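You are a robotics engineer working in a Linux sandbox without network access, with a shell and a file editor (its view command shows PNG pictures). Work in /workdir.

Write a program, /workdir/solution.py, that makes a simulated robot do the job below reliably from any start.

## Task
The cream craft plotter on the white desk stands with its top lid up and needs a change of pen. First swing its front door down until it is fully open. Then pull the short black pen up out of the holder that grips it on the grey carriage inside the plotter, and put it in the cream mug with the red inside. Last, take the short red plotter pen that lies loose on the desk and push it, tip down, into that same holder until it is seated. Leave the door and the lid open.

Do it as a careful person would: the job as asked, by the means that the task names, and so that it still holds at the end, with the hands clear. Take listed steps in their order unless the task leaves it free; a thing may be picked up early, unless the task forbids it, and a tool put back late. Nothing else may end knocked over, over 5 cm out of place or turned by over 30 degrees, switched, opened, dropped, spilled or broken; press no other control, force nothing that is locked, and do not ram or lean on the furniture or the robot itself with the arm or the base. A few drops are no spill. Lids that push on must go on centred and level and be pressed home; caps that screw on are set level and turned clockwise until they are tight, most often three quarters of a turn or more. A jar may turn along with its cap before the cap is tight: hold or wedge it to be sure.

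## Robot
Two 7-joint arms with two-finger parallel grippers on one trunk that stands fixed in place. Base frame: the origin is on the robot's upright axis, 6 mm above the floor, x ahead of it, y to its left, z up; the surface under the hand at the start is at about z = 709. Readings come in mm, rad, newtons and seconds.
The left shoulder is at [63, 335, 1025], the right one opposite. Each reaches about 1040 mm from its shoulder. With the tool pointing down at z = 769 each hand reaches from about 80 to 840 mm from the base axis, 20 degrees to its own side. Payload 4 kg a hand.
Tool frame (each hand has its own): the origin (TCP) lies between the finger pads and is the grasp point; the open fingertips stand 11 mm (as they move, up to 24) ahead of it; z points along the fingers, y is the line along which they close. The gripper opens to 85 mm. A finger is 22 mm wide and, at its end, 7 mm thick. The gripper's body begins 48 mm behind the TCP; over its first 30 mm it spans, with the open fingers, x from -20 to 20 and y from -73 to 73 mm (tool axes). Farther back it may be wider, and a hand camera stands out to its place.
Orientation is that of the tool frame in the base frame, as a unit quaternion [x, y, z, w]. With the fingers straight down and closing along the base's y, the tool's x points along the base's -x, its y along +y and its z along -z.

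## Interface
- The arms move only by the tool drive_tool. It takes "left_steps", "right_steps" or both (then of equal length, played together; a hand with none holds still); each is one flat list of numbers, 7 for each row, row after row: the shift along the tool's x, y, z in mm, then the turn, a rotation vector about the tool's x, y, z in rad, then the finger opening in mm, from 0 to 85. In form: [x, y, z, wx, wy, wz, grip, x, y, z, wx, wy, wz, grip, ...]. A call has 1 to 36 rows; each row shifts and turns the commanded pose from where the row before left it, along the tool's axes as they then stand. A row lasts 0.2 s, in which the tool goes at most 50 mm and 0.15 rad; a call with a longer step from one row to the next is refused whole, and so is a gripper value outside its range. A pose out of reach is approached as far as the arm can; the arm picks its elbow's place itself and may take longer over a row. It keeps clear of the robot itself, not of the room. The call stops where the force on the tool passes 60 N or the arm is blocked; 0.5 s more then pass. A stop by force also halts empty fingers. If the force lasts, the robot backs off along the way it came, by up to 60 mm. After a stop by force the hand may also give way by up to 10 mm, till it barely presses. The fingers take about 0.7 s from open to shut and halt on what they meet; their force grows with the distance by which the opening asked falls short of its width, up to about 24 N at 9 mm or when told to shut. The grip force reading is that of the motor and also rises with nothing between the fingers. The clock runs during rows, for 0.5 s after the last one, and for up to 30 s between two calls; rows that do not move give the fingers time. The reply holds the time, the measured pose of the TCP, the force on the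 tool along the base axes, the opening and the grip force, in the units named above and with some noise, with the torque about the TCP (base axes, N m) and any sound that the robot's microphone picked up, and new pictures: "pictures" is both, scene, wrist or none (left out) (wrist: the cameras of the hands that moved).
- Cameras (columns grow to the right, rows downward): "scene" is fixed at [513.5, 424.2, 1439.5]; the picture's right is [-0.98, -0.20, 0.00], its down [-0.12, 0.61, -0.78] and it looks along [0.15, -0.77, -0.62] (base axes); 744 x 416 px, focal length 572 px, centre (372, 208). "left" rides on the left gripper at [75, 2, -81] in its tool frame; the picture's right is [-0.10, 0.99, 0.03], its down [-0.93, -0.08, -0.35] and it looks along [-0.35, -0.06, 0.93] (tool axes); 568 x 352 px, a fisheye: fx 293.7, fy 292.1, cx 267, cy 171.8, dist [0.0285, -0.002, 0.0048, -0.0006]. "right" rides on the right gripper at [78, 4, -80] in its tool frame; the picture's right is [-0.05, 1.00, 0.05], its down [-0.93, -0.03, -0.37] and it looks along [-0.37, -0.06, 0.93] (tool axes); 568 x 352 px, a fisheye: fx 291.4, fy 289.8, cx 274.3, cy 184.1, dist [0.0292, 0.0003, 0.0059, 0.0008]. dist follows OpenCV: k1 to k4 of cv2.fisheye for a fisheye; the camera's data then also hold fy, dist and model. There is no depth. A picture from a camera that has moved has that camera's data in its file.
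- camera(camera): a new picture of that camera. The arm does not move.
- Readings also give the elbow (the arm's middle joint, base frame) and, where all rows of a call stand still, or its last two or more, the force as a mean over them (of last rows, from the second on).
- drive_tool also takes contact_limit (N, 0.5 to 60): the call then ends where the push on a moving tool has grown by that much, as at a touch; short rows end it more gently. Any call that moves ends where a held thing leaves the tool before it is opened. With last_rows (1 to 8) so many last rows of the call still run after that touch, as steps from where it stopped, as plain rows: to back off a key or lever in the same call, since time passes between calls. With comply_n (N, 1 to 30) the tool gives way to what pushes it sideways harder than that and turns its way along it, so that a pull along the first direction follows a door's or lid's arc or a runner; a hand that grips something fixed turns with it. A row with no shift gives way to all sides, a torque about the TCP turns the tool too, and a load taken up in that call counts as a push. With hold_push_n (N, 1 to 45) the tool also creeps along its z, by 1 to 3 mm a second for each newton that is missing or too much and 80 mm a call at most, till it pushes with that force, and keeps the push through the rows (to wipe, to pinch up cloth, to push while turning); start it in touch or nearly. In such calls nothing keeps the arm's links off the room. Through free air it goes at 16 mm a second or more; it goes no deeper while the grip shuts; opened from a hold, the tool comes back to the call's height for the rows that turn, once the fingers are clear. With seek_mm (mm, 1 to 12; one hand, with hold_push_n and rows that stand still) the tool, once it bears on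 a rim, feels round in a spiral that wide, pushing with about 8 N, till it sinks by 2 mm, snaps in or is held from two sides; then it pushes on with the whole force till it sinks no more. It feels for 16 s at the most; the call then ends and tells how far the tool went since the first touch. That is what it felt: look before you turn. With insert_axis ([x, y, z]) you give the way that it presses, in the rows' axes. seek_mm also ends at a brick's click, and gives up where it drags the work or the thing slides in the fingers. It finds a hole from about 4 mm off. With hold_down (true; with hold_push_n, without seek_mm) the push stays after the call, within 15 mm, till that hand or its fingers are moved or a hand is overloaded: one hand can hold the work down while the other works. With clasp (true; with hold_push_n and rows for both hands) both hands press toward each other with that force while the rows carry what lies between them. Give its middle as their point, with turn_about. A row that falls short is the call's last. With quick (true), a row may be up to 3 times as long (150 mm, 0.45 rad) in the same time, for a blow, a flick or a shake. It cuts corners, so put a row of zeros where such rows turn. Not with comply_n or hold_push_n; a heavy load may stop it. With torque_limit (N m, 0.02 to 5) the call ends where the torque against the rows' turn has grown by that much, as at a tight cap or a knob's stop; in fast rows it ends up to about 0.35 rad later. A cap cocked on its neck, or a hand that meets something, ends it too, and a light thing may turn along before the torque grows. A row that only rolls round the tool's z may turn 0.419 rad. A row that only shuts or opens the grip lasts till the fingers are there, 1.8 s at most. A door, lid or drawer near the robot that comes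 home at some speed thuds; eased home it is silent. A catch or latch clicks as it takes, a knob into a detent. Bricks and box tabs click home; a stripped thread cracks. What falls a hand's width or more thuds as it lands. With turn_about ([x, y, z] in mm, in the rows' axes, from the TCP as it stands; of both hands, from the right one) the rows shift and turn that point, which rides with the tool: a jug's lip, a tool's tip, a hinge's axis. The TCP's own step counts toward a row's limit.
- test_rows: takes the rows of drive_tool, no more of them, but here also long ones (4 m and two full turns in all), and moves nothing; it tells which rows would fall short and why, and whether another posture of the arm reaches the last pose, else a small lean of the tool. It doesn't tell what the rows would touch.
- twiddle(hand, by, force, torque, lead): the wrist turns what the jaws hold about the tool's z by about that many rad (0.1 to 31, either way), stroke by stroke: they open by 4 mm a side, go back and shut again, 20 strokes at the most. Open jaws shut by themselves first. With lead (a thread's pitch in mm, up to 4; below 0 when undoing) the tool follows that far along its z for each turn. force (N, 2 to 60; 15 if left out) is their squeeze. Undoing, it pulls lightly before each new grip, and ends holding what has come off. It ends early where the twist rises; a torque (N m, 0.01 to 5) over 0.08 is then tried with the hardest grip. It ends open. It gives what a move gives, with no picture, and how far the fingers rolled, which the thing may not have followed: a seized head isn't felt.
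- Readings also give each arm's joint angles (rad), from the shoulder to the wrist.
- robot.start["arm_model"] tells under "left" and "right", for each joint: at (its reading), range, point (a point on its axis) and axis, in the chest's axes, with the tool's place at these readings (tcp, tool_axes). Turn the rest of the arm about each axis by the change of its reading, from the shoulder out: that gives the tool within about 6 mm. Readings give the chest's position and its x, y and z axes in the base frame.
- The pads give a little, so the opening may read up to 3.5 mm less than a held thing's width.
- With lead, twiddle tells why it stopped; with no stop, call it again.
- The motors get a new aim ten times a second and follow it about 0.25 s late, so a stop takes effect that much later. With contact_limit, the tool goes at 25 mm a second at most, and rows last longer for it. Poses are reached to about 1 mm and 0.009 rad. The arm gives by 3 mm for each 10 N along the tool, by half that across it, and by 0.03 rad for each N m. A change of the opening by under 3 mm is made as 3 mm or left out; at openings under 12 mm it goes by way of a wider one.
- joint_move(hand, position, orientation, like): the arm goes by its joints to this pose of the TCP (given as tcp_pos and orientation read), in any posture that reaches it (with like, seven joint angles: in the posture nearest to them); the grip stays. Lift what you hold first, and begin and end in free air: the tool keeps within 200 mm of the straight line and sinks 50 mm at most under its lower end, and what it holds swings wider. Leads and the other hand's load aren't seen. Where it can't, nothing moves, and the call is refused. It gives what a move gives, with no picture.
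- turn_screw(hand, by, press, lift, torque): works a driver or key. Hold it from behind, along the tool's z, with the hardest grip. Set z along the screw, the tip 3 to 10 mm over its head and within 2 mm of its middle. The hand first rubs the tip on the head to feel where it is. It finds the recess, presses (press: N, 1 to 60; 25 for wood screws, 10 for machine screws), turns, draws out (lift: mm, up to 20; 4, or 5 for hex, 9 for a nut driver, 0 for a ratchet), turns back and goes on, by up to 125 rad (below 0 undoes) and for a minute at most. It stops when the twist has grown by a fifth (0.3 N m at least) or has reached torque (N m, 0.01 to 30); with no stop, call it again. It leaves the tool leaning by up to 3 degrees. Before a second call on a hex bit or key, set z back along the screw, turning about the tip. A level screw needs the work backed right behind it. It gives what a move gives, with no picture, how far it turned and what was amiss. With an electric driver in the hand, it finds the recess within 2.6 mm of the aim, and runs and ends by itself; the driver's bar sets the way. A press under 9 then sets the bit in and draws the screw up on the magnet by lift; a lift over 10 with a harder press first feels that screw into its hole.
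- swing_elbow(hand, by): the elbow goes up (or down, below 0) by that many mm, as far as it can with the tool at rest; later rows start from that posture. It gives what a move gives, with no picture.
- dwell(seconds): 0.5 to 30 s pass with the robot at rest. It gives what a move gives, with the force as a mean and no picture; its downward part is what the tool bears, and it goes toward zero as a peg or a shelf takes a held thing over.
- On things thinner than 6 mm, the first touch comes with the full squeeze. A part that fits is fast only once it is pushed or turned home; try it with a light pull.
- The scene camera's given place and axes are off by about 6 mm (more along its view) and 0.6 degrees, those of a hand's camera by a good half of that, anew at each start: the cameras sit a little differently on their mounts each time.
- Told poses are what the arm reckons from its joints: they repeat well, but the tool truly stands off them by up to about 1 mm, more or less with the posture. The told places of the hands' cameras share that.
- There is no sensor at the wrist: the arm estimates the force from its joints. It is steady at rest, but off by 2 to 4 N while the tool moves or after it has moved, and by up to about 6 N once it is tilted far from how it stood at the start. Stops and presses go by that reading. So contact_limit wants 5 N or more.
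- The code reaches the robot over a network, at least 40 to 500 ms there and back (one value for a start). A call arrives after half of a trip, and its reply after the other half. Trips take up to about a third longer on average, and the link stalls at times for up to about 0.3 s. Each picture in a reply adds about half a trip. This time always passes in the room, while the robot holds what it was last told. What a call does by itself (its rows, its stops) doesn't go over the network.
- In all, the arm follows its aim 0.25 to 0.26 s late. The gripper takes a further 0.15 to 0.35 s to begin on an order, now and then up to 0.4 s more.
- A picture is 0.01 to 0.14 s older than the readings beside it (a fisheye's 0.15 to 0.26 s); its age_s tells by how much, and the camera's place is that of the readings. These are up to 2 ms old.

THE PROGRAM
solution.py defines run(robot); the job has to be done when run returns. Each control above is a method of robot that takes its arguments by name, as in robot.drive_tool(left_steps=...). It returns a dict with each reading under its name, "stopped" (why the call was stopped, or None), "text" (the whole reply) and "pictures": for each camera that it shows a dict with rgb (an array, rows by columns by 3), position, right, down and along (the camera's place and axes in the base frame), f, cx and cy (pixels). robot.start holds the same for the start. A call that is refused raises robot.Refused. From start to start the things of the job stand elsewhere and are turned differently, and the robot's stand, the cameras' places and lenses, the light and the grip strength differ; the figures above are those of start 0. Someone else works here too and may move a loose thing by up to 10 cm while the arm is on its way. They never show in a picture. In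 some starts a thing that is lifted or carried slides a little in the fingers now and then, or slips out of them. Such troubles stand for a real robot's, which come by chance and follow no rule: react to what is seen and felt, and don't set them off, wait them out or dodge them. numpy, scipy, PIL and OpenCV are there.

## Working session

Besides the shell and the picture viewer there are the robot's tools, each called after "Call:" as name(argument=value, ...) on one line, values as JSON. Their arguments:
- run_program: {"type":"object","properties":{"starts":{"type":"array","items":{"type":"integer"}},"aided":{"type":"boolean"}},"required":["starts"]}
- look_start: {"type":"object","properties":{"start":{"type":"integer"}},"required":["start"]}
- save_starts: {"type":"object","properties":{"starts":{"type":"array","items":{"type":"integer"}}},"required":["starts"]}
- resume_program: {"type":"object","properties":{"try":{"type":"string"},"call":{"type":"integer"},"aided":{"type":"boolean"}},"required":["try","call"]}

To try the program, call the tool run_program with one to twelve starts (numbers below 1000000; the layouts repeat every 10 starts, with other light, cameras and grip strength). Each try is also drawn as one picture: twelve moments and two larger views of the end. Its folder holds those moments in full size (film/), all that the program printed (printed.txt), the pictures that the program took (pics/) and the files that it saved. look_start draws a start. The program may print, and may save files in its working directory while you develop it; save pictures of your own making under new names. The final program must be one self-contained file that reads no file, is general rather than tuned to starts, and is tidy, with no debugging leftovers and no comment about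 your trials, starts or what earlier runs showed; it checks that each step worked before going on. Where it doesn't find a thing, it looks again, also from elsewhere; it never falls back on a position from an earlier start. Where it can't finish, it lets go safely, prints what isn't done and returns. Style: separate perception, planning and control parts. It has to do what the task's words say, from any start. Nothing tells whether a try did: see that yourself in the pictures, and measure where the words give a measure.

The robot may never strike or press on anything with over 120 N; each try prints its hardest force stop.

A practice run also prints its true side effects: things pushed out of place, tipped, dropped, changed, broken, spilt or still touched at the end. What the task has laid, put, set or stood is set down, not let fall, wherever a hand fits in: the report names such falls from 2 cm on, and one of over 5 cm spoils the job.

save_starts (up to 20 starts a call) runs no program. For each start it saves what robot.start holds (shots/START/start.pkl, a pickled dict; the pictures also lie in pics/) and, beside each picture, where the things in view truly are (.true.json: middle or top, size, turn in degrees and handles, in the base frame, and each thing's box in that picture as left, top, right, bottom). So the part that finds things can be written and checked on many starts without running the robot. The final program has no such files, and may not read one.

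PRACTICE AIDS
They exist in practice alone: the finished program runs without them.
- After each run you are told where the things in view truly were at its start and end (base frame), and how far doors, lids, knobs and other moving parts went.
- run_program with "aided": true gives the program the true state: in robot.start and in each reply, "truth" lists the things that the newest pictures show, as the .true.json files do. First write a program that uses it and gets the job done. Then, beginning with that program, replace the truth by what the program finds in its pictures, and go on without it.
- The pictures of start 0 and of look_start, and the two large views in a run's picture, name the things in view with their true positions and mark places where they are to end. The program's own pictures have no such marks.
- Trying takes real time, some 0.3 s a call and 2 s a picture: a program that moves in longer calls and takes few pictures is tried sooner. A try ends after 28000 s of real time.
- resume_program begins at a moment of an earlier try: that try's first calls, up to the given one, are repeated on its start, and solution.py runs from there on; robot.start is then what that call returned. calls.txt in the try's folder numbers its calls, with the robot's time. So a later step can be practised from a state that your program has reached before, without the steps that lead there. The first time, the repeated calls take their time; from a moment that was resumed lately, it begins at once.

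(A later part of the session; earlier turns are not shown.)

```bash
cd /workdir && wc -l src/*.py && cat dev/build.sh && cat dev/t_fake.py
```

```text
  155 src/p0_geometry.py
  283 src/p1_vision.py
  349 src/p2_things.py
  197 src/p3_planning.py
  251 src/p3b_plans.py
  165 src/p4_control.py
  493 src/p5_job.py
 1893 total
#!/bin/bash
cd /workdir; cat src/p*.py "$@" > solution.py; python3 -m py_compile solution.py; wc -l solution.py
import sys; ARG=sys.argv[1:]; sys.argv=sys.argv[:1]
exec(open('/workdir/dev/t_stands.py').read())
import io,traceback
ST=pickle.load(open('/workdir/runs/023_start37/start.pkl','rb'))
def trial(a):
    rng=np.random.default_rng(abs(hash(a))%2**31); M,W=stand(*a[:3]); P=W.plotter; sc=P.scale[1]; g=globals()
    W.mug=Mug(W.mug.mouth+P.frame.R@[rng.uniform(-20,90),rng.uniform(-30,30),0],W.mug.radius)
    D=[0.]; pens={'black':Pen(W.holder,-UP,sc),'red':Pen(M.world(red0)+P.frame.R@[rng.uniform(-50,10),rng.uniform(-30,30),0],aim(P.yaw+(rng.choice([90,-90])+rng.uniform(-20,20))*DEG,Pen.LYING_DIP)[:,2],sc)}; N={'regr':0,'picks':0}
    class R:
        class Refused(Exception): pass
        start=ST; s=dict(ST); held=None
        def pose(h): return Pose(Rotation.from_quat(R.s[h+'_orientation']).as_matrix(),np.array(R.s[h+'_tcp_pos']))
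        def put(h,p): R.s[h+'_orientation']=Rotation.from_matrix(p.R).as_quat(); R.s[h+'_tcp_pos']=p.p; return dict(R.s,stopped=None)
        def drive_tool(left_steps=None,right_steps=None,contact_limit=None):
            h='left' if left_steps else 'right'; p=R.pose(h)
            for r in np.reshape(left_steps or right_steps,(-1,7)):
                assert np.linalg.norm(r[:3])<=50 and (np.linalg.norm(r[3:6])<=.15 or not r[:5].any())
                p=p@Pose(rotation(r[3:6]),r[:3])
            o=max(r[6],10.4)
            if r[6]==0 and not R.held:
                for k,q in pens.items():
                    if np.linalg.norm(q.middle-p.p)<60: R.held=(h,k,q.carried(p.inverse())); N['picks']+=1
                if not R.held: D[0]=88*DEG
            if R.held and R.held[0]==h:
                pens[R.held[1]]=R.held[2].carried(p)
                if r[6]>0: R.held=None
            if r[6]==ON_DOOR: D[0]=rng.choice([30,88])*DEG
            if 50<r[6]<59: o=68.2*sc; pens['red']=Pen(W.holder,-UP,sc); N['pinch']=1
            R.s[h+'_opening']=o; return R.put(h,p)
        def camera(camera): return dict(R.s)
        def test_rows(**k): return {'text':'ok'}
        def swing_elbow(**k): return {}
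        def joint_move(hand,position,orientation,like): N['regr']+=1; return R.put(hand,Pose(Rotation.from_quat(orientation).as_matrix(),np.array(position)))
    inh=lambda p:np.linalg.norm((p.middle-W.holder)[:2])<5
    inm=lambda p:np.linalg.norm((p.middle-W.mug.mouth)[:2])<45
    def flp(v,ink,c,reach,s):
        p=pens[ink.name]
        if np.linalg.norm(p.middle-c)<reach and not inm(p): return lying_pen([*p.middle[:2],c[2],yaw_of(p.direction),Pen.LYING_DIP,sc])
    g.update(find_mat=lambda v:W.mat,refine_mat=lambda v,m:W.mat,mount_error=lambda v:np.zeros(6),find_plotter=lambda *a,**k:replace(P,door_angle=D[0]),
      find_mug=lambda v,centre,reach,known=None:W.mug if np.linalg.norm(centre-W.mug.mouth)<reach else None,find_holder=lambda *a:W.holder,
      find_holder_pen=lambda v,p,h,ink:pens[ink.name] if inh(pens[ink.name]) else None,mug_stands=lambda *a:True,pen_shade=lambda *a:.1*inm(pens['black']),
      find_lying_pen=flp,red_extent=lambda *a:np.array([-44,20.]),collar_gap=lambda *a:3 if 'pinch' in N else 15)
    out=io.StringIO()
    with contextlib.redirect_stdout(out):
        try: run(R)
        except Exception: print(traceback.format_exc()[-600:])
    L=out.getvalue().replace('Trouble: ','').replace('The pen is changed.','OK').split('\n')[:-1]
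    return '%s r%d p%d%s '%(a[:3],N['regr'],N['picks'],'' if 'pinch' in N else ' NOPINCH')+' '.join('%s%s'%(k[:70],'x%d'%L.count(k) if L.count(k)>1 else '') for k in dict.fromkeys(L))
if __name__=='__main__':
    import multiprocessing as mp
    G=eval(ARG[0]) if ARG else list(itertools.product((-790,-900),(-130,130,400),(-45,-22,0,22,45,68,90)))
    for r in mp.get_context('fork').Pool(2).imap(trial,G): print(r,flush=True)
```

```bash
cd /workdir && cat src/p0_geometry.py src/p3_planning.py
```

```text
"""Change the pen of a craft plotter with a two-armed robot.

The parts are: geometry, perception, planning, control and the job itself.
Lengths are in mm, angles in rad and forces in N, in the base frame unless said otherwise.
"""
import contextlib
import copy
import functools
import itertools
from dataclasses import dataclass, replace

import cv2
import numpy as np
from scipy.optimize import least_squares
from scipy.spatial import ConvexHull
from scipy.spatial.transform import Rotation

# ======================================================================================
# Geometry
# ======================================================================================

DEG = np.pi / 180
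UP = np.array([0.0, 0.0, 1.0])


class Failure(Exception):
    """A step of the job can't be done."""


def required(thing, name):
    if thing is None:
        raise Failure(f"{name} wasn't found")
    return thing


def unit(v):
    v = np.asarray(v, float)
    return v / (np.linalg.norm(v, axis=-1, keepdims=True) + 1e-12)


def wrap(angle):
    return (angle + np.pi) % (2 * np.pi) - np.pi


def heading(yaw):
    return np.array([np.cos(yaw), np.sin(yaw), 0.0])


def yaw_of(v):
    return np.arctan2(v[1], v[0])


def rotation(vector):
    return Rotation.from_rotvec(vector).as_matrix()


def rotation_vector(matrix):
    return Rotation.from_matrix(matrix).as_rotvec()


def swing(a, b):
    """The smallest rotation, as a vector, that takes direction a to direction b."""
    axis = np.cross(a, b)
    return unit(axis) * np.arctan2(np.linalg.norm(axis), a @ b)


def axes(z, x):
    """Right-handed axes with the given z, and with x as near as can be to the given x."""
    z = unit(z)
    x = unit(x - z * (z @ x))
    return np.column_stack([x, np.cross(z, x), z])


def aim(yaw, dip, roll=0.0):
    """Tool axes with the fingers toward yaw, dip below level; unrolled, the camera is on top."""
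    ahead = heading(yaw)
    upright = axes(ahead * np.cos(dip) - UP * np.sin(dip), ahead * np.sin(dip) + UP * np.cos(dip))
    return upright @ rotation(UP * roll)


@dataclass(frozen=True)
class Pose:
    R: np.ndarray
    p: np.ndarray

    def world(self, points):
        return np.asarray(points, float) @ self.R.T + self.p

    def local(self, points):
        return (np.asarray(points, float) - self.p) @ self.R

    def shifted(self, by):
        return Pose(self.R, self.p + by)

    def inverse(self):
        return Pose(self.R.T, -self.p @ self.R)

    def __matmul__(self, other):
        return Pose(self.R @ other.R, self.world(other.p))

    def is_near(self, other, distance, angle):
        off = self.inverse() @ other
        return np.linalg.norm(off.p) < distance and np.linalg.norm(rotation_vector(off.R)) < angle


def level_pose(x, y, z, yaw):
    return Pose(rotation(UP * yaw), np.array([x, y, z], float))


def placing(R, tool_point, place):
    """The pose with axes R that brings a point given in the tool frame to a place."""
    return Pose(R, place - R @ np.asarray(tool_point, float))


def box(xs, ys, zs):
    return np.array(list(itertools.product(xs, ys, zs)), float)


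def ring(radius, z, count=24):
    t = np.arange(count) * 2 * np.pi / count
    return np.column_stack([radius * np.cos(t), radius * np.sin(t), np.full(count, z)])


def lathed(*profile):
    """A solid of revolution about z, from pairs of a radius and a height."""
    return np.vstack([ring(radius, z) for radius, z in profile])


def knuckle(opening):
    """The y and z, in the tool frame, of the joint that carries a finger."""
    y = opening / 2 + 7.5
    return y, np.sqrt(57.5**2 - (y - 13.2) ** 2) - 77.5


def fingertip(opening):
    """How far the fingertips stand ahead of the TCP."""
    return knuckle(opening)[1] + 44.5


def finger_solids(opening):
    """The two pads and then their links, as convex solids in the tool frame."""
    y, z = knuckle(opening)

    def link(half_width, radius, *joints):
        return np.vstack([ring(radius, x, 8)[:, [2, 0, 1]] + [0, *joint]
                          for x in (-half_width, half_width) for joint in joints])

    side = [box((-11, 11), (y - 7.5, y - 1), (z + 7, fingertip(opening))),
            link(7.5, 2, (y + 2, z + 35), (y + 2, z), (y + 7, z)),
            link(7.5, 6, (y, z), (y + 18, z - 6.5)),
            link(19.5, 6, (y, z), (13.2, -77.5)),
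            link(13.5, 6, (y + 18, z - 6.5), (57 + opening / 17, -64 - opening / 3.6))]
    return [solid * [1, sign, 1] for solid in side for sign in (1, -1)]



# ======================================================================================
# Planning: reach, clearance and routes
# ======================================================================================

TRAVEL_GAP = 20.0
CLUTTER_HEIGHT = 55.0


class Arm:
    """What an arm can reach with its elbow up, and how its camera sits on the tool."""

    def __init__(self, model, chest, mount):
        joints = np.array([*model["point"][1::2], model["tcp"]])
        self.shoulder, self.mount = chest.world(joints[0]), mount
        limbs = np.diff(joints, axis=0)
        self.upper, self.lower, self.hand = np.linalg.norm(limbs, axis=1)
        self.roll_signs = np.sign(np.sum(limbs[1:] * model["axis"][4::2], axis=1))

    def forearm(self, pose):
        """The forearm's frame at the wrist: z points along it and x to its upper side."""
        wrist = pose.world([0, 0, -self.hand])
        stretch = np.linalg.norm(wrist - self.shoulder)
        cosine = (self.lower**2 + stretch**2 - self.upper**2) / (2 * self.lower * stretch)
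        slope = rotation([0, -np.arccos(np.clip(cosine, -1, 1)), 0])
        return Pose(axes(wrist - self.shoulder, UP) @ slope, wrist)

    def posture(self, pose):
        """The wrist's distance from the shoulder, its bend and its twist."""
        forearm = self.forearm(pose)
        bend = swing(forearm.R[:, 2], pose.R[:, 2])
        twist = yaw_of((rotation(bend) @ forearm.R).T @ pose.R[:, 0])
        return np.linalg.norm(forearm.p - self.shoulder), np.linalg.norm(bend), twist

    def strain(self, pose):
        """How near the pose is to the limits of the arm, which lie at 1."""
        stretch, bend, twist = self.posture(pose)
        slack = self.upper + self.lower - stretch
        twist_limit = np.interp(bend / DEG, (25, 45), (170, 145)) * DEG
        return max(abs(slack - 230) / 218, bend / (108 * DEG), abs(twist) / twist_limit)

    def path(self, poses, step, turn_step):
        """The poses that follow the first, a step apart, rolling the way the wrist allows."""
        steps = []
        for a, b in zip(poses, poses[1:]):
            turn = swing(a.R[:, 2], b.R[:, 2])
            twist = self.posture(b)[2] - self.posture(a)[2]
            roll = twist + wrap(yaw_of((rotation(turn) @ a.R).T @ b.R[:, 0]) - twist)
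            count = 1 + int(max(np.linalg.norm(b.p - a.p) / step,
                                np.linalg.norm([*turn, roll]) / turn_step))
            steps += [Pose(rotation(share * turn) @ a.R @ rotation(share * roll * UP),
                           a.p + share * (b.p - a.p)) for share in np.arange(1, count + 1) / count]
        return steps

    def limb_points(self, pose):
        """Points on the wrist and on the forearm, with the elbow either up or half way down."""
        forearm = self.forearm(pose)
        sunk = Pose(axes(forearm.p - self.shoulder, UP), forearm.p)
        limb = np.vstack([ring(52, z, 8) for z in np.arange(45, -self.lower, -35)])
        return np.vstack([forearm.world(limb), sunk.world(limb)])

    @property
    def rest(self):
        """A pose high up on the arm's own side, out of the way of the other one."""
        return Pose(aim(0.0, 90 * DEG), self.shoulder * [1, 1.3, 1] + [270, 0, 105])


@functools.lru_cache(maxsize=None)
def hand_points(opening):
    """Points on the edges of the fingers, the gripper and the camera, in the tool frame."""
    solids = finger_solids(opening) + [
        box((-20, 20), (-64, 64), (-78, -52)), box((-60, 0), (-30, 30), (-120, -80)),
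        box((0, 100), (-28, 28), (-112, -68))]
    points = [ring(45, z, 16) for z in range(-80, -310, -15)]
    for solid in solids:
        for a, b, _ in solid[ConvexHull(solid).simplices]:
            points += [solid, np.linspace(a, b, 2 + int(np.linalg.norm(b - a) / 5))]
    return np.unique(np.round(np.vstack(points), 1), axis=0)


def block(frame, xs, ys, zs, margin):
    """An obstacle, as a function that tells how far some points keep from it."""
    low, high = np.array([xs, ys, zs], float).T

    def gap(points):
        local = frame.local(points)
        return np.maximum(low - local, local - high).max(1).min() - margin
    return gap


def tube(top, inner, outer, margin):
    def gap(points):
        radius = np.linalg.norm((points - top)[:, :2], axis=1)
        return np.max([inner - radius, radius - outer, points[:, 2] - top[2]], 0).min() - margin
    return gap


def obstacles(scene):
    """All that the arms keep clear of, by name. The desk's ends count as full of tall things."""
    plotter, far, end = scene.plotter, 2000, Plotter.BAY_END

    def part(xs, ys, zs, margin, frame=plotter.frame):
        return block(frame, *np.array([xs, ys, zs]) * plotter.scale[:, None], margin)

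    hinge = Pose(plotter.frame.R @ rotation([0, -plotter.door_angle, 0]),
                 plotter.at(Plotter.HINGE * UP))
    holder = Pose(plotter.frame.R, scene.likely_holder)
    found = {
        "desk": part((-far, far), (-far, far), (-far, 0), 0),
        "bed": part((0, 150), (-end, end), (0, Plotter.BED), 0),
        "door": part((-3, 3), (-end, end), (0, Plotter.DOOR_TOP - Plotter.HINGE), 0, hinge),
        "lid": part((120, far), (-end, end), (0, 260), 4),
        "right housing": part((-4, far), (-265, -end), (0, Plotter.TOP), 5),
        "keys": part((2, 50), (-255, -end - 4), (0, Plotter.TOP + 5), 8),
        "left housing": part((-4, far), (end, 250), (0, Plotter.TOP), 5),
        "tools": part((45, far), (end, 240), (0, 185), 5),
        "slider": part((-10.7, 10.7), (-35.4, -10.7), (-40, 15.8), 1.5, holder),
        "bar": part((-50, 60), (-33, -16), (-40, 9), 1.5, holder),
        "wall": part((170, far), (-far, far), (0, far), 0),
        "lamp": part((-30, far), (-far, 0), (420, far), 0),
        "left end": part((-21, far), (234, far), (0, 310), 0),
        "right end": part((0, far), (-far, -320), (0, far), 0),
        "right corner": part((-130, far), (-far, -440), (0, 200), 0),
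        "side desk's end": part((-far, far), (-far, -560), (0, 90), 0),
        "trunk": tube(far * UP, -far, 190, 0)}
    if scene.mug is None:
        found["mug"] = part((-far, far), (-far, far), (0, 110), 0)
    else:
        mouth, radius = scene.mug.mouth, scene.mug.radius
        found["mug"] = tube(mouth, radius, radius + 5, 3)
        found["mug's handle"] = tube(mouth - 8 * UP, radius, radius + 48, 0)
    return found


@dataclass(frozen=True)
class Plan:
    cost: float
    arm: Arm
    poses: list


def cheapest(plans):
    return min(filter(None, plans), key=lambda plan: plan.cost, default=None)


class Planner:
    """Chooses poses and routes for an arm, with its jaws so far open and a pen in them or not."""

    def __init__(self, arm, scene, opening, held=None):
        self.arm, self.scene, self.obstacles = arm, scene, obstacles(scene)
        self.points = np.vstack([hand_points(round(opening)), *(held.solids() if held else [])])

    def gaps(self, pose, ignored=()):
        points = np.vstack([pose.world(self.points), self.arm.limb_points(pose)])
        return np.array([gap(points) for name, gap in self.obstacles.items()
                         if name not in ignored])

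    def is_clear(self, poses, gaps, ignored=()):
        return all(np.all(self.gaps(pose, ignored) >= gaps) for pose in poses)

    def best(self, options, ignored=(), gap=0.0):
        """The plan of the cheapest option that is in reach and clear, or None."""
        def extra_cost(poses):
            failures = sum(poses[-1].is_near(pose, 20, 8 * DEG) for pose in self.scene.failed_poses)
            return 2 * max(map(self.arm.strain, poses)) ** 8 + 2 * failures

        rated = [(cost + extra_cost(poses), poses) for cost, poses in options]
        for cost, poses in sorted(rated, key=lambda one: one[0]):
            if (max(map(self.arm.strain, poses)) < 1 and self.is_clear(poses, gap, ignored)
                    and self.is_clear(self.arm.path(poses, 15, 0.2), gap, ignored)):
                return Plan(cost, self.arm, poses)
        return None

    def routes(self, start, goal):
        """The clear ways to a goal as lists of poses, shortest first."""
        def raised(pose, height):
            return pose.shifted(UP * max(0, self.scene.mat.frame.p[2] + height - pose.p[2]))

        direct = self.arm.path([start, goal], 20, 0.1)
        half = direct[len(direct) // 2]
        inward = half.shifted(110 * unit((self.arm.shoulder - half.p) * [1, 1, 0]))
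        over_mat = Pose(half.R, np.append(self.scene.mat.frame.p[:2], half.p[2]))
        ways = [[start, goal]]
        for height, via in itertools.product((0, 90, 140, 190, 260, 340), (half, inward, over_mat)):
            up, via, over = (raised(pose, height) for pose in (start, via, goal))
            ways += [[start, *between, goal]
                     for between in ([via], [up, via], [via, over], [up, via, over])]
        ways.sort(key=lambda way: len(way) + sum(np.linalg.norm(b.p - a.p)
                                                 for a, b in zip(way, way[1:])))
        wanted = [CLUTTER_HEIGHT if name == "desk" else TRAVEL_GAP for name in self.obstacles]
        gaps = np.min([wanted, self.gaps(start), self.gaps(goal)], axis=0) - 1
        strain = max(1.0, self.arm.strain(start), self.arm.strain(goal)) + 0.02
        for least, way in itertools.product((gaps, np.minimum(gaps, gaps / 2)), ways):
            path = self.arm.path(way, 20, 0.12)
            if all(self.arm.strain(pose) < strain for pose in path) and self.is_clear(path, least):
                yield way[1:]
```

```bash
cd /workdir && cat src/p3b_plans.py src/p4_control.py
```

```text
# ======================================================================================
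# Planning: the steps of the job
# ======================================================================================

WIDE_OPEN = 85.0
AROUND_PEN = 22.0
OFF_PEN = 17.0
ON_PEN = 2 * Pen.RADIUS
AROUND_DOOR = 60.0
ON_DOOR = 40.0
SURFACES = ("desk", "bed", "door")
RELAY_COST = 4.0


def plan_look(planner, target, yaw, dip, distance, freedom):
    """A pose from which the camera faces a target, turned by up to freedom from the yaw."""
    options = []
    for turn, tilt, back in itertools.product(np.linspace(-1, 1, 9), (0, -8, 8, -16, 16, -28),
                                              (0, -30, 40, 90)):
        R = aim(yaw + turn * freedom, dip + tilt * DEG)
        pose = placing(R, planner.arm.mount.world([0, 0, distance + back]), target)
        options.append((abs(turn) + abs(tilt) / 12 + abs(back) / 50, [pose]))
    return planner.best(options, gap=12.0)


def plan_overlook(arm, scene, spot):
    """A pose from which to look down on a spot of the desk."""
    if np.linalg.norm((spot - arm.shoulder)[:2]) > 900:
        return None
    return plan_look(Planner(arm, scene, WIDE_OPEN), spot, yaw_of(spot - arm.shoulder),
                     55 * DEG, 290, 30 * DEG)


def plan_peek(arm, scene):
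    """A pose from which to look straight down into the mug."""
    mouth = scene.mug.mouth
    return plan_look(Planner(arm, scene, WIDE_OPEN), mouth, yaw_of(mouth - arm.shoulder),
                     68 * DEG, 190, 20 * DEG)


def pry_poses(plotter, side, turn, dip):
    """Lever the door off its catch, so that the plotter isn't dragged along with it.

    One finger hooks behind the door's end, on the left for a side of 1, and the other stands on
    the housing beside it, and the hand turns about that one. It comes in turned toward that side.
    The poses: above, set, turned, pulled back and lifted.
    """
    roll = np.pi / 2 + np.arctan(np.tan(turn + 38 * DEG) * np.sin(dip))
    R = aim(plotter.yaw + side * turn, dip, side * roll)
    corner = np.array([-11, side * ON_DOOR / 2, 0])
    hook = plotter.frame.R.T @ R @ (-2 * corner)
    depth = hook[2] + (hook[0] - 7) * np.tan(dip) / np.cos(turn)
    place = (plotter.at([0, side * Plotter.BAY_END, Plotter.DOOR_TOP])
             + plotter.frame.R @ [-1, side * 15, -depth])
    begun, turned = (placing(rotation(-side * angle * UP) @ R, corner + fingertip(ON_DOOR) * UP,
                             place) for angle in (0, 25 * DEG))
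    pulled = turned.shifted(plotter.frame.R @ [-50, 0, -16])
    return [begun.shifted(75 * UP), begun, turned, pulled, pulled.shifted(85 * UP)]


def plan_pry(arm, scene):
    """Pry at the door's left end if that can be done, which is away from the keys and the pen."""
    planner, plans = Planner(arm, scene, AROUND_DOOR), []
    for side, housing, cost in ((1, "left housing", 0), (-1, "right housing", 4)):
        options = [(cost + abs(turn - 10) / 15 + abs(dip - 50) / 8 + flip / 2,
                    [pose @ level_pose(0, 0, 0, flip * np.pi)
                     for pose in pry_poses(scene.plotter, side, turn * DEG, dip * DEG)])
                   for turn, dip, flip in itertools.product(range(0, 41, 10), (42, 50, 60), (0, 1))]
        plans.append(planner.best(options, ("door", housing)))
    return cheapest(plans)


def plan_sweep(arm, scene):
    """Bring the free door down with the shut fingertips on its inner face, coming from above."""
    plotter, options = scene.plotter, []
    angles = np.linspace(plotter.door_angle - 20 * DEG, Plotter.FULLY_OPEN + 3 * DEG, 9)
    for turn, dip, y in itertools.product((0, -20, 20), (50, 65, 40), (0, 70, -50)):
        R = aim(plotter.yaw + turn * DEG, dip * DEG)
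        poses = [placing(R, [-11, 0, fingertip(0)], plotter.on_door(np.array([3, y, 96]), angle))
                 for angle in angles]
        cost = abs(turn) / 20 + abs(dip - 50) / 10 + abs(y) / 100
        options.append((cost, [poses[0].shifted(70 * UP), *poses]))
    return Planner(arm, scene, 0).best(options, ("door",))


def gripped(slant, inset, depth, scale):
    """A pen in the tool frame, across the pads with its tip away from the camera.

    The slant turns the tip to the front. The pads' middle is inset from the pen's rear end,
    and there the fingertips reach past its axis by the depth.
    """
    direction = np.array([-np.cos(slant), 0.0, np.sin(slant)])
    held = Pen((fingertip(ON_PEN) - depth) * UP, direction, scale)
    return replace(held, middle=held.middle + (held.half_length - inset) * direction)


def upright(held, yaw):
    """Tool axes that point toward a yaw and let the held pen hang tip down."""
    return aim(yaw, np.arctan2(held.direction[2], -held.direction[0]))


def ways_into_bay(scene):
    """The costs and the yaws of reaching for the holder, which is close to the right housing."""
    return [(abs(turn + 25) / 25, scene.plotter.yaw + turn * DEG) for turn in range(-50, 21, 5)]


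def plan_pull(arm, scene, pen, slant):
    """Take the pen out of the holder. The poses: drawn back, lifted, before it and on it."""
    held, options = gripped(slant, 8.0, 8.0, pen.scale), []
    for cost, yaw in ways_into_bay(scene):
        on = placing(upright(held, yaw), held.middle, pen.middle)
        lifted = on.shifted((scene.holder[2] + 16 - pen.tip[2]) * UP)
        options.append((cost, [lifted.shifted(-90 * heading(yaw)), lifted,
                               on.shifted(-60 * on.R[:, 2] + 10 * UP), on]))
    return Planner(arm, scene, AROUND_PEN).best(options)


def desk_grasp(pen, slant=0.0, lean=0.0):
    """The pose that has a lying pen between fingertips that touch the desk.

    They take its rear part, or the front part, which lies higher, if the hand leans aside.
    """
    held = gripped(slant, 57.0 if lean else 14.0, 4.5, pen.scale)
    leaning = pen.lying_frame.R @ rotation(lean * UP)
    on = placing(leaning @ axes(held.direction, -UP).T, held.middle, pen.middle)
    lowest = on.world(finger_solids(AROUND_PEN)[:2])[..., 2].min()
    desk = pen.middle[2] - Pen.COLLAR * pen.scale
    return on.shifted(leaning[:, 0] * (desk - lowest) / leaning[2, 0])


def plan_pickup(arm, scene, pen, slant, lean):
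    """Take a lying pen. The poses: well above it, just above it and on it."""
    on, planner = desk_grasp(pen, slant, lean), Planner(arm, scene, AROUND_PEN)
    cost = 6 * abs(np.sin(slant)) + 10 * abs(lean)
    homeward = unit((arm.shoulder - on.p) * [1, 1, 0])
    options = [(cost + back / 60, [on.shifted(115 * UP + back * homeward), on.shifted(35 * UP), on])
               for back in (0, 30)]
    return (planner.best(options, SURFACES) or planner.best(
        [(cost + 10, poses) for cost, poses in options], (*SURFACES, "mug's handle")))


def plan_laying(arm, scene, held, receiver):
    """Lay the held pen on the mat, handy for the receiver. The poses: above it and down."""
    options = []
    for x, y, turn in itertools.product((-45, -20), (-40, 20, -100, 80), range(-120, 121, 30)):
        spot = scene.mat.frame.world([x, y, MAT_THICKNESS + Pen.COLLAR * held.scale])
        yaw = yaw_of(receiver.shoulder - spot) + turn * DEG
        pen = lying_pen([*spot, yaw, Pen.LYING_DIP, held.scale])
        down = placing(pen.lying_frame.R @ axes(held.direction, -UP).T, held.middle, spot)
        lowest = scene.mat.frame.local(down.world(finger_solids(ON_PEN)[0]))[:, 2].min()
        down = down.shifted(max(0, MAT_THICKNESS - lowest) * UP)
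        strain = receiver.strain(desk_grasp(pen))
        if strain < 0.95:
            cost = np.hypot(x + 45, y + 40) / 100 + 2 * strain**4
            options.append((cost, [down.shifted(60 * UP), down]))
    return Planner(arm, scene, AROUND_PEN).best(options, ("desk",))


def plan_lowering(arm, scene, held):
    """Lean the held pen in the mug, as low as the rim lets.

    The poses: with the mug in sight over the fingertips, above it and inside it.
    """
    mug, planner, options = scene.mug, Planner(arm, scene, OFF_PEN, held), []
    floor = np.append(mug.mouth[:2], scene.mat.frame.p[2] + Mug.FLOOR)
    for turn, lean, inward in itertools.product((0, -30, 30), range(5, 46, 10), (8, 16, 24, 40)):
        yaw = yaw_of(mug.mouth - arm.shoulder) + turn * DEG
        R = upright(held, yaw) @ rotation([0, -lean * DEG, 0])
        standing = placing(R, held.tip, floor - (mug.radius - inward) * heading(yaw))
        points = standing.world(planner.points) - mug.mouth
        on_rim = abs(np.linalg.norm(points[:, :2], axis=1) - mug.radius - 2.5) < 6
        drop = 3.5 - points[on_rim, 2].min(initial=3.5)
        if drop < 35:
            above = standing.shifted((mug.mouth[2] - floor[2] + 25) * UP)
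            eye, ahead = above.world([arm.mount.p, [25, 0, fingertip(ON_PEN)]])
            sighted = eye + (ahead - eye) * (mug.mouth - eye)[2] / (ahead - eye)[2]
            cost = abs(turn) / 90 + drop / 4 + (45 - lean) / 30
            options.append((cost, [above.shifted(mug.mouth - sighted), above,
                                   standing.shifted(drop * UP)]))
    return planner.best(options)


def plan_insertion(arm, scene, held):
    """Put the held pen into the holder. The poses: before it, over it and as deep as can be."""
    if held.direction[0] > 0 or held.middle[0] > -15:
        return None
    options = []
    for (cost, yaw), short in itertools.product(ways_into_bay(scene), (4, 7, 10, 14, 18)):
        R = upright(held, yaw)
        over = placing(R, held.tip, scene.holder + 10 * UP)
        options.append((cost + short / 10, [over.shifted(15 * UP - 70 * heading(yaw)), over,
                                            placing(R, held.middle, scene.holder + short * UP)]))
    return Planner(arm, scene, AROUND_PEN).best(options)


def plan_push(arm, scene, pen):
    """Push the standing pen by its very top. The poses: before it, on it and right down."""
    options = []
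    for (cost, yaw), slant in itertools.product(ways_into_bay(scene), (35, 25, 10)):
        held = gripped(slant * DEG, 3.0, 8.0, pen.scale)
        on = placing(upright(held, yaw), held.middle, pen.middle)
        lowest = on.shifted((scene.likely_holder[2] - 6 - pen.middle[2]) * UP)
        before = on.shifted(-50 * on.R[:, 2] + 15 * UP)
        options.append((cost + (35 - slant) / 25, [before, on, lowest]))
    return Planner(arm, scene, AROUND_PEN).best(options)


def plan_pinch(arm, scene, pen):
    """Get one finger under the holder and the other over the pen. The poses: before and on."""
    scale, dip, options = scene.plotter.scale[1], 25 * DEG, []
    for (cost, yaw), side in itertools.product(ways_into_bay(scene), (-1, 1)):
        R, ahead = aim(yaw, dip, side * 90 * DEG), heading(yaw)
        corner = Plotter.HOLDER_SIDE / 2 * scale * abs(ahead @ scene.plotter.frame.R).sum()
        under = (scene.holder - Plotter.HOLDER_HEIGHT * scale * UP - corner * ahead
                 + (corner - 6) / np.cos(dip) * R[:, 2])
        width = abs((pen.middle + pen.half_length * UP + Pen.RADIUS * ahead - under) @ R[:, 1])
        on = placing(R, [0, side * width / 2, fingertip(width)], under)
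        if width < WIDE_OPEN - 4:
            options.append((cost + (13 - corner) / 2, [on.shifted(-60 * R[:, 2]), on]))
    return Planner(arm, scene, WIDE_OPEN).best(options)


def plan_relay(arm, arms, scene, held, delivery):
    """Lay the held pen down for whichever arm can make the delivery with a new grip."""
    fresh = gripped(15 * DEG, 14.0, 4.5, held.scale)
    receiving = cheapest(delivery(other, scene, fresh) for other in arms)
    laying = receiving and plan_laying(arm, scene, held, receiving.arm)
    return laying and replace(laying, cost=RELAY_COST + laying.cost + receiving.cost)


def plan_taking(arms, scene, pen, delivery):
    """The arm and the grip that suit the pen and its delivery; the first arm is preferred."""
    if pen.direction[2] < -0.9:
        takings = [plan_pull(arm, scene, pen, slant * DEG)
                   for arm, slant in itertools.product(arms, (45, 35, 25, 10))]
    else:
        takings = [plan_pickup(arm, scene, pen, (end + slant) * DEG, lean * DEG)
                   for arm, end, slant, lean in itertools.product(
                       arms, (0, 180), range(-40, 41, 10), range(-22, 23, 11))]
    plans = []
    for taking in sorted(filter(None, takings), key=lambda plan: plan.cost)[:12]:
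        if plans and taking.cost > cheapest(plans).cost:
            break
        held = pen.carried(taking.poses[-1].inverse())
        then = (delivery(taking.arm, scene, held)
                or plan_relay(taking.arm, arms, scene, held, delivery))
        if then:
            plans.append(replace(taking, cost=taking.cost + then.cost + arms.index(taking.arm)))
    return cheapest(plans)


# ======================================================================================
# Control
# ======================================================================================

ROW_TIME = 0.2
MAX_ROWS = 36
MAX_TURN = 0.13
EASY_POSTURE = [0.0, 0.5, 0.0, 1.6, 0.0, 1.0, 0.0]


class Slip(Failure):
    """A pen has left the fingers unbidden, at a place."""

    def __init__(self, place):
        super().__init__("the pen slipped out of the fingers")
        self.place = place


class Rig:
    """The robot, with its newest readings and its two hands."""

    def __init__(self, robot):
        self.robot = robot
        self.readings = dict(robot.start)
        self.hands = [Hand(self, "left"), Hand(self, "right")]

    def call(self, control, **arguments):
        try:
            reply = getattr(self.robot, control)(**arguments)
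        except self.robot.Refused as refusal:
            raise Failure(f"the robot refused a move: {refusal}") from refusal
        self.readings.update(reply)
        return reply

    def look_round(self):
        """A view from each camera."""
        scene = View(self.call("camera", camera="scene")["pictures"]["scene"])
        return [scene, *(hand.look() for hand in self.hands)]


class Hand:
    """The moves, the readings and the camera of one hand; held is its pen in the tool frame."""

    def __init__(self, rig, name):
        self.rig, self.name = rig, name
        self.grip, self.held, self.mount_error = WIDE_OPEN, None, None
        start = rig.readings
        chest = Pose(np.array(start["chest axes"]).T, np.array(start["chest position"]))
        mount = self.pose.inverse() @ View(start["pictures"][name]).pose
        self.arm = Arm(start["arm_model"][name], chest, mount)

    def reading(self, what):
        return np.array(self.rig.readings[f"{self.name}_{what}"], float)

    @property
    def pose(self):
        return Pose(Rotation.from_quat(self.reading("orientation")).as_matrix(),
                    self.reading("tcp_pos"))

    @property
    def opening(self):
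        return float(self.reading("opening"))

    @property
    def pen(self):
        return self.held.carried(self.pose)

    def look(self):
        picture = self.rig.call("camera", camera=self.name)["pictures"][self.name]
        view = View(picture, self.pose, self.opening)
        return view if self.mount_error is None else view.correct(self.mount_error)

    def rows(self, targets, step, turn_step=MAX_TURN):
        poses = [self.pose, *self.arm.path([self.pose, *targets], step, turn_step)]
        return [[*a.local(b.p), *rotation_vector(a.R.T @ b.R)] for a, b in zip(poses, poses[1:])]

    def steps(self, rows):
        return {f"{self.name}_steps": [float(v) for row in rows for v in (*row, self.grip)]}

    def drive(self, rows, still=0, **options):
        """Play the rows and then some that stand still; tell why they were stopped, if so."""
        rows, stopped = rows + [[0] * 6] * still, None
        while rows and not stopped:
            reply = self.rig.call("drive_tool", **self.steps(rows[:MAX_ROWS]), **options)
            rows, stopped = rows[MAX_ROWS:], reply["stopped"]
            if self.held and stopped:
                self.rig.call("dwell", seconds=0.5)
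            if self.held and self.opening < ON_PEN - 4:
                self.held = None
                raise Slip(self.pose.p)
        return stopped

    def can_follow(self, targets):
        rows = self.rows(targets, 80, 0.3)
        return "fall short" not in self.rig.call("test_rows", **self.steps(rows))["text"]

    def move(self, *targets, speed=180.0):
        """Go through the target poses in free air, at so many mm a second."""
        stopped = self.drive(self.rows(targets, speed * ROW_TIME), still=1)
        if not stopped and not self.pose.is_near(targets[-1], 1.0, 0.7 * DEG):
            stopped = self.drive(self.rows(targets[-1:], speed * ROW_TIME), still=1)
        if stopped or not self.pose.is_near(targets[-1], 3.0, 2 * DEG):
            raise Failure(f"the {self.name} hand didn't arrive: {stopped or 'out of reach'}")

    def feel(self, *targets, force, speed=20.0):
        """Go slowly through the target poses; tell whether something held the hand back.

        An outstretched arm gives way before it feels much force, so lagging counts as well.
        """
        if self.drive(self.rows(targets, speed * ROW_TIME), contact_limit=force):
            return True
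        lag = targets[-1].local(self.pose.p)
        if np.linalg.norm(lag) < 2.5:
            return False
        self.drive([[*lag, 0, 0, 0]], still=1)
        return True

    def press(self, height, force):
        """Push straight down to a height with at most this force, making up for the arm's give."""
        asked, unloaded = self.pose.p[2], self.reading("contact_force")[2]
        up = self.pose.R.T @ UP
        for _ in range(20):
            left = self.pose.p[2] - height
            if left < 1.5 or self.reading("contact_force")[2] - unloaded > force:
                break
            step = np.clip(left, 3, 8)
            stopped = self.drive([[*(-step / 2 * up), 0, 0, 0]] * 2)
            asked = self.pose.p[2] if stopped else asked - step
        self.drive([[*((self.pose.p[2] - asked) / 4 * up), 0, 0, 0]] * 4)

    def set_jaws(self, opening):
        if opening != self.grip:
            self.grip = opening
            self.drive([], still=3)

    def grasp(self, pen):
        self.set_jaws(0.0)
        if abs(self.opening - ON_PEN * pen.scale) > 2.5:
            self.set_jaws(AROUND_PEN)
            raise Failure("the fingers missed the pen")
        self.held = pen.carried(self.pose.inverse())

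    def release(self):
        self.held = None
        self.set_jaws(OFF_PEN)

    def raise_elbow(self, enough=np.inf):
        """Bring the elbow up to where the plans take it to be, or to a height that is enough."""
        highest = self.arm.forearm(self.pose).world([0, 0, -self.arm.lower])
        sag = min(highest[2], enough) - self.reading("elbow")[2]
        if sag > 40:
            self.rig.call("swing_elbow", hand=self.name, by=float(sag - 10))

    def settle(self, pose):
        """Go to a pose by the joints, ending with the elbow up and the wrist untwisted."""
        self.rig.call("joint_move", hand=self.name, position=pose.p.tolist(), like=EASY_POSTURE,
                      orientation=Rotation.from_matrix(pose.R).as_quat().tolist())

    def unwind(self):
        """Roll the wrist back to the middle of its range, which turns the camera to the front."""
        twist = self.arm.roll_signs @ self.reading("joint angles")[4::2]
        count = 1 + int(abs(twist) / 0.3)
        self.drive([[0, 0, 0, 0, 0, -twist / count]] * count, still=1)
```

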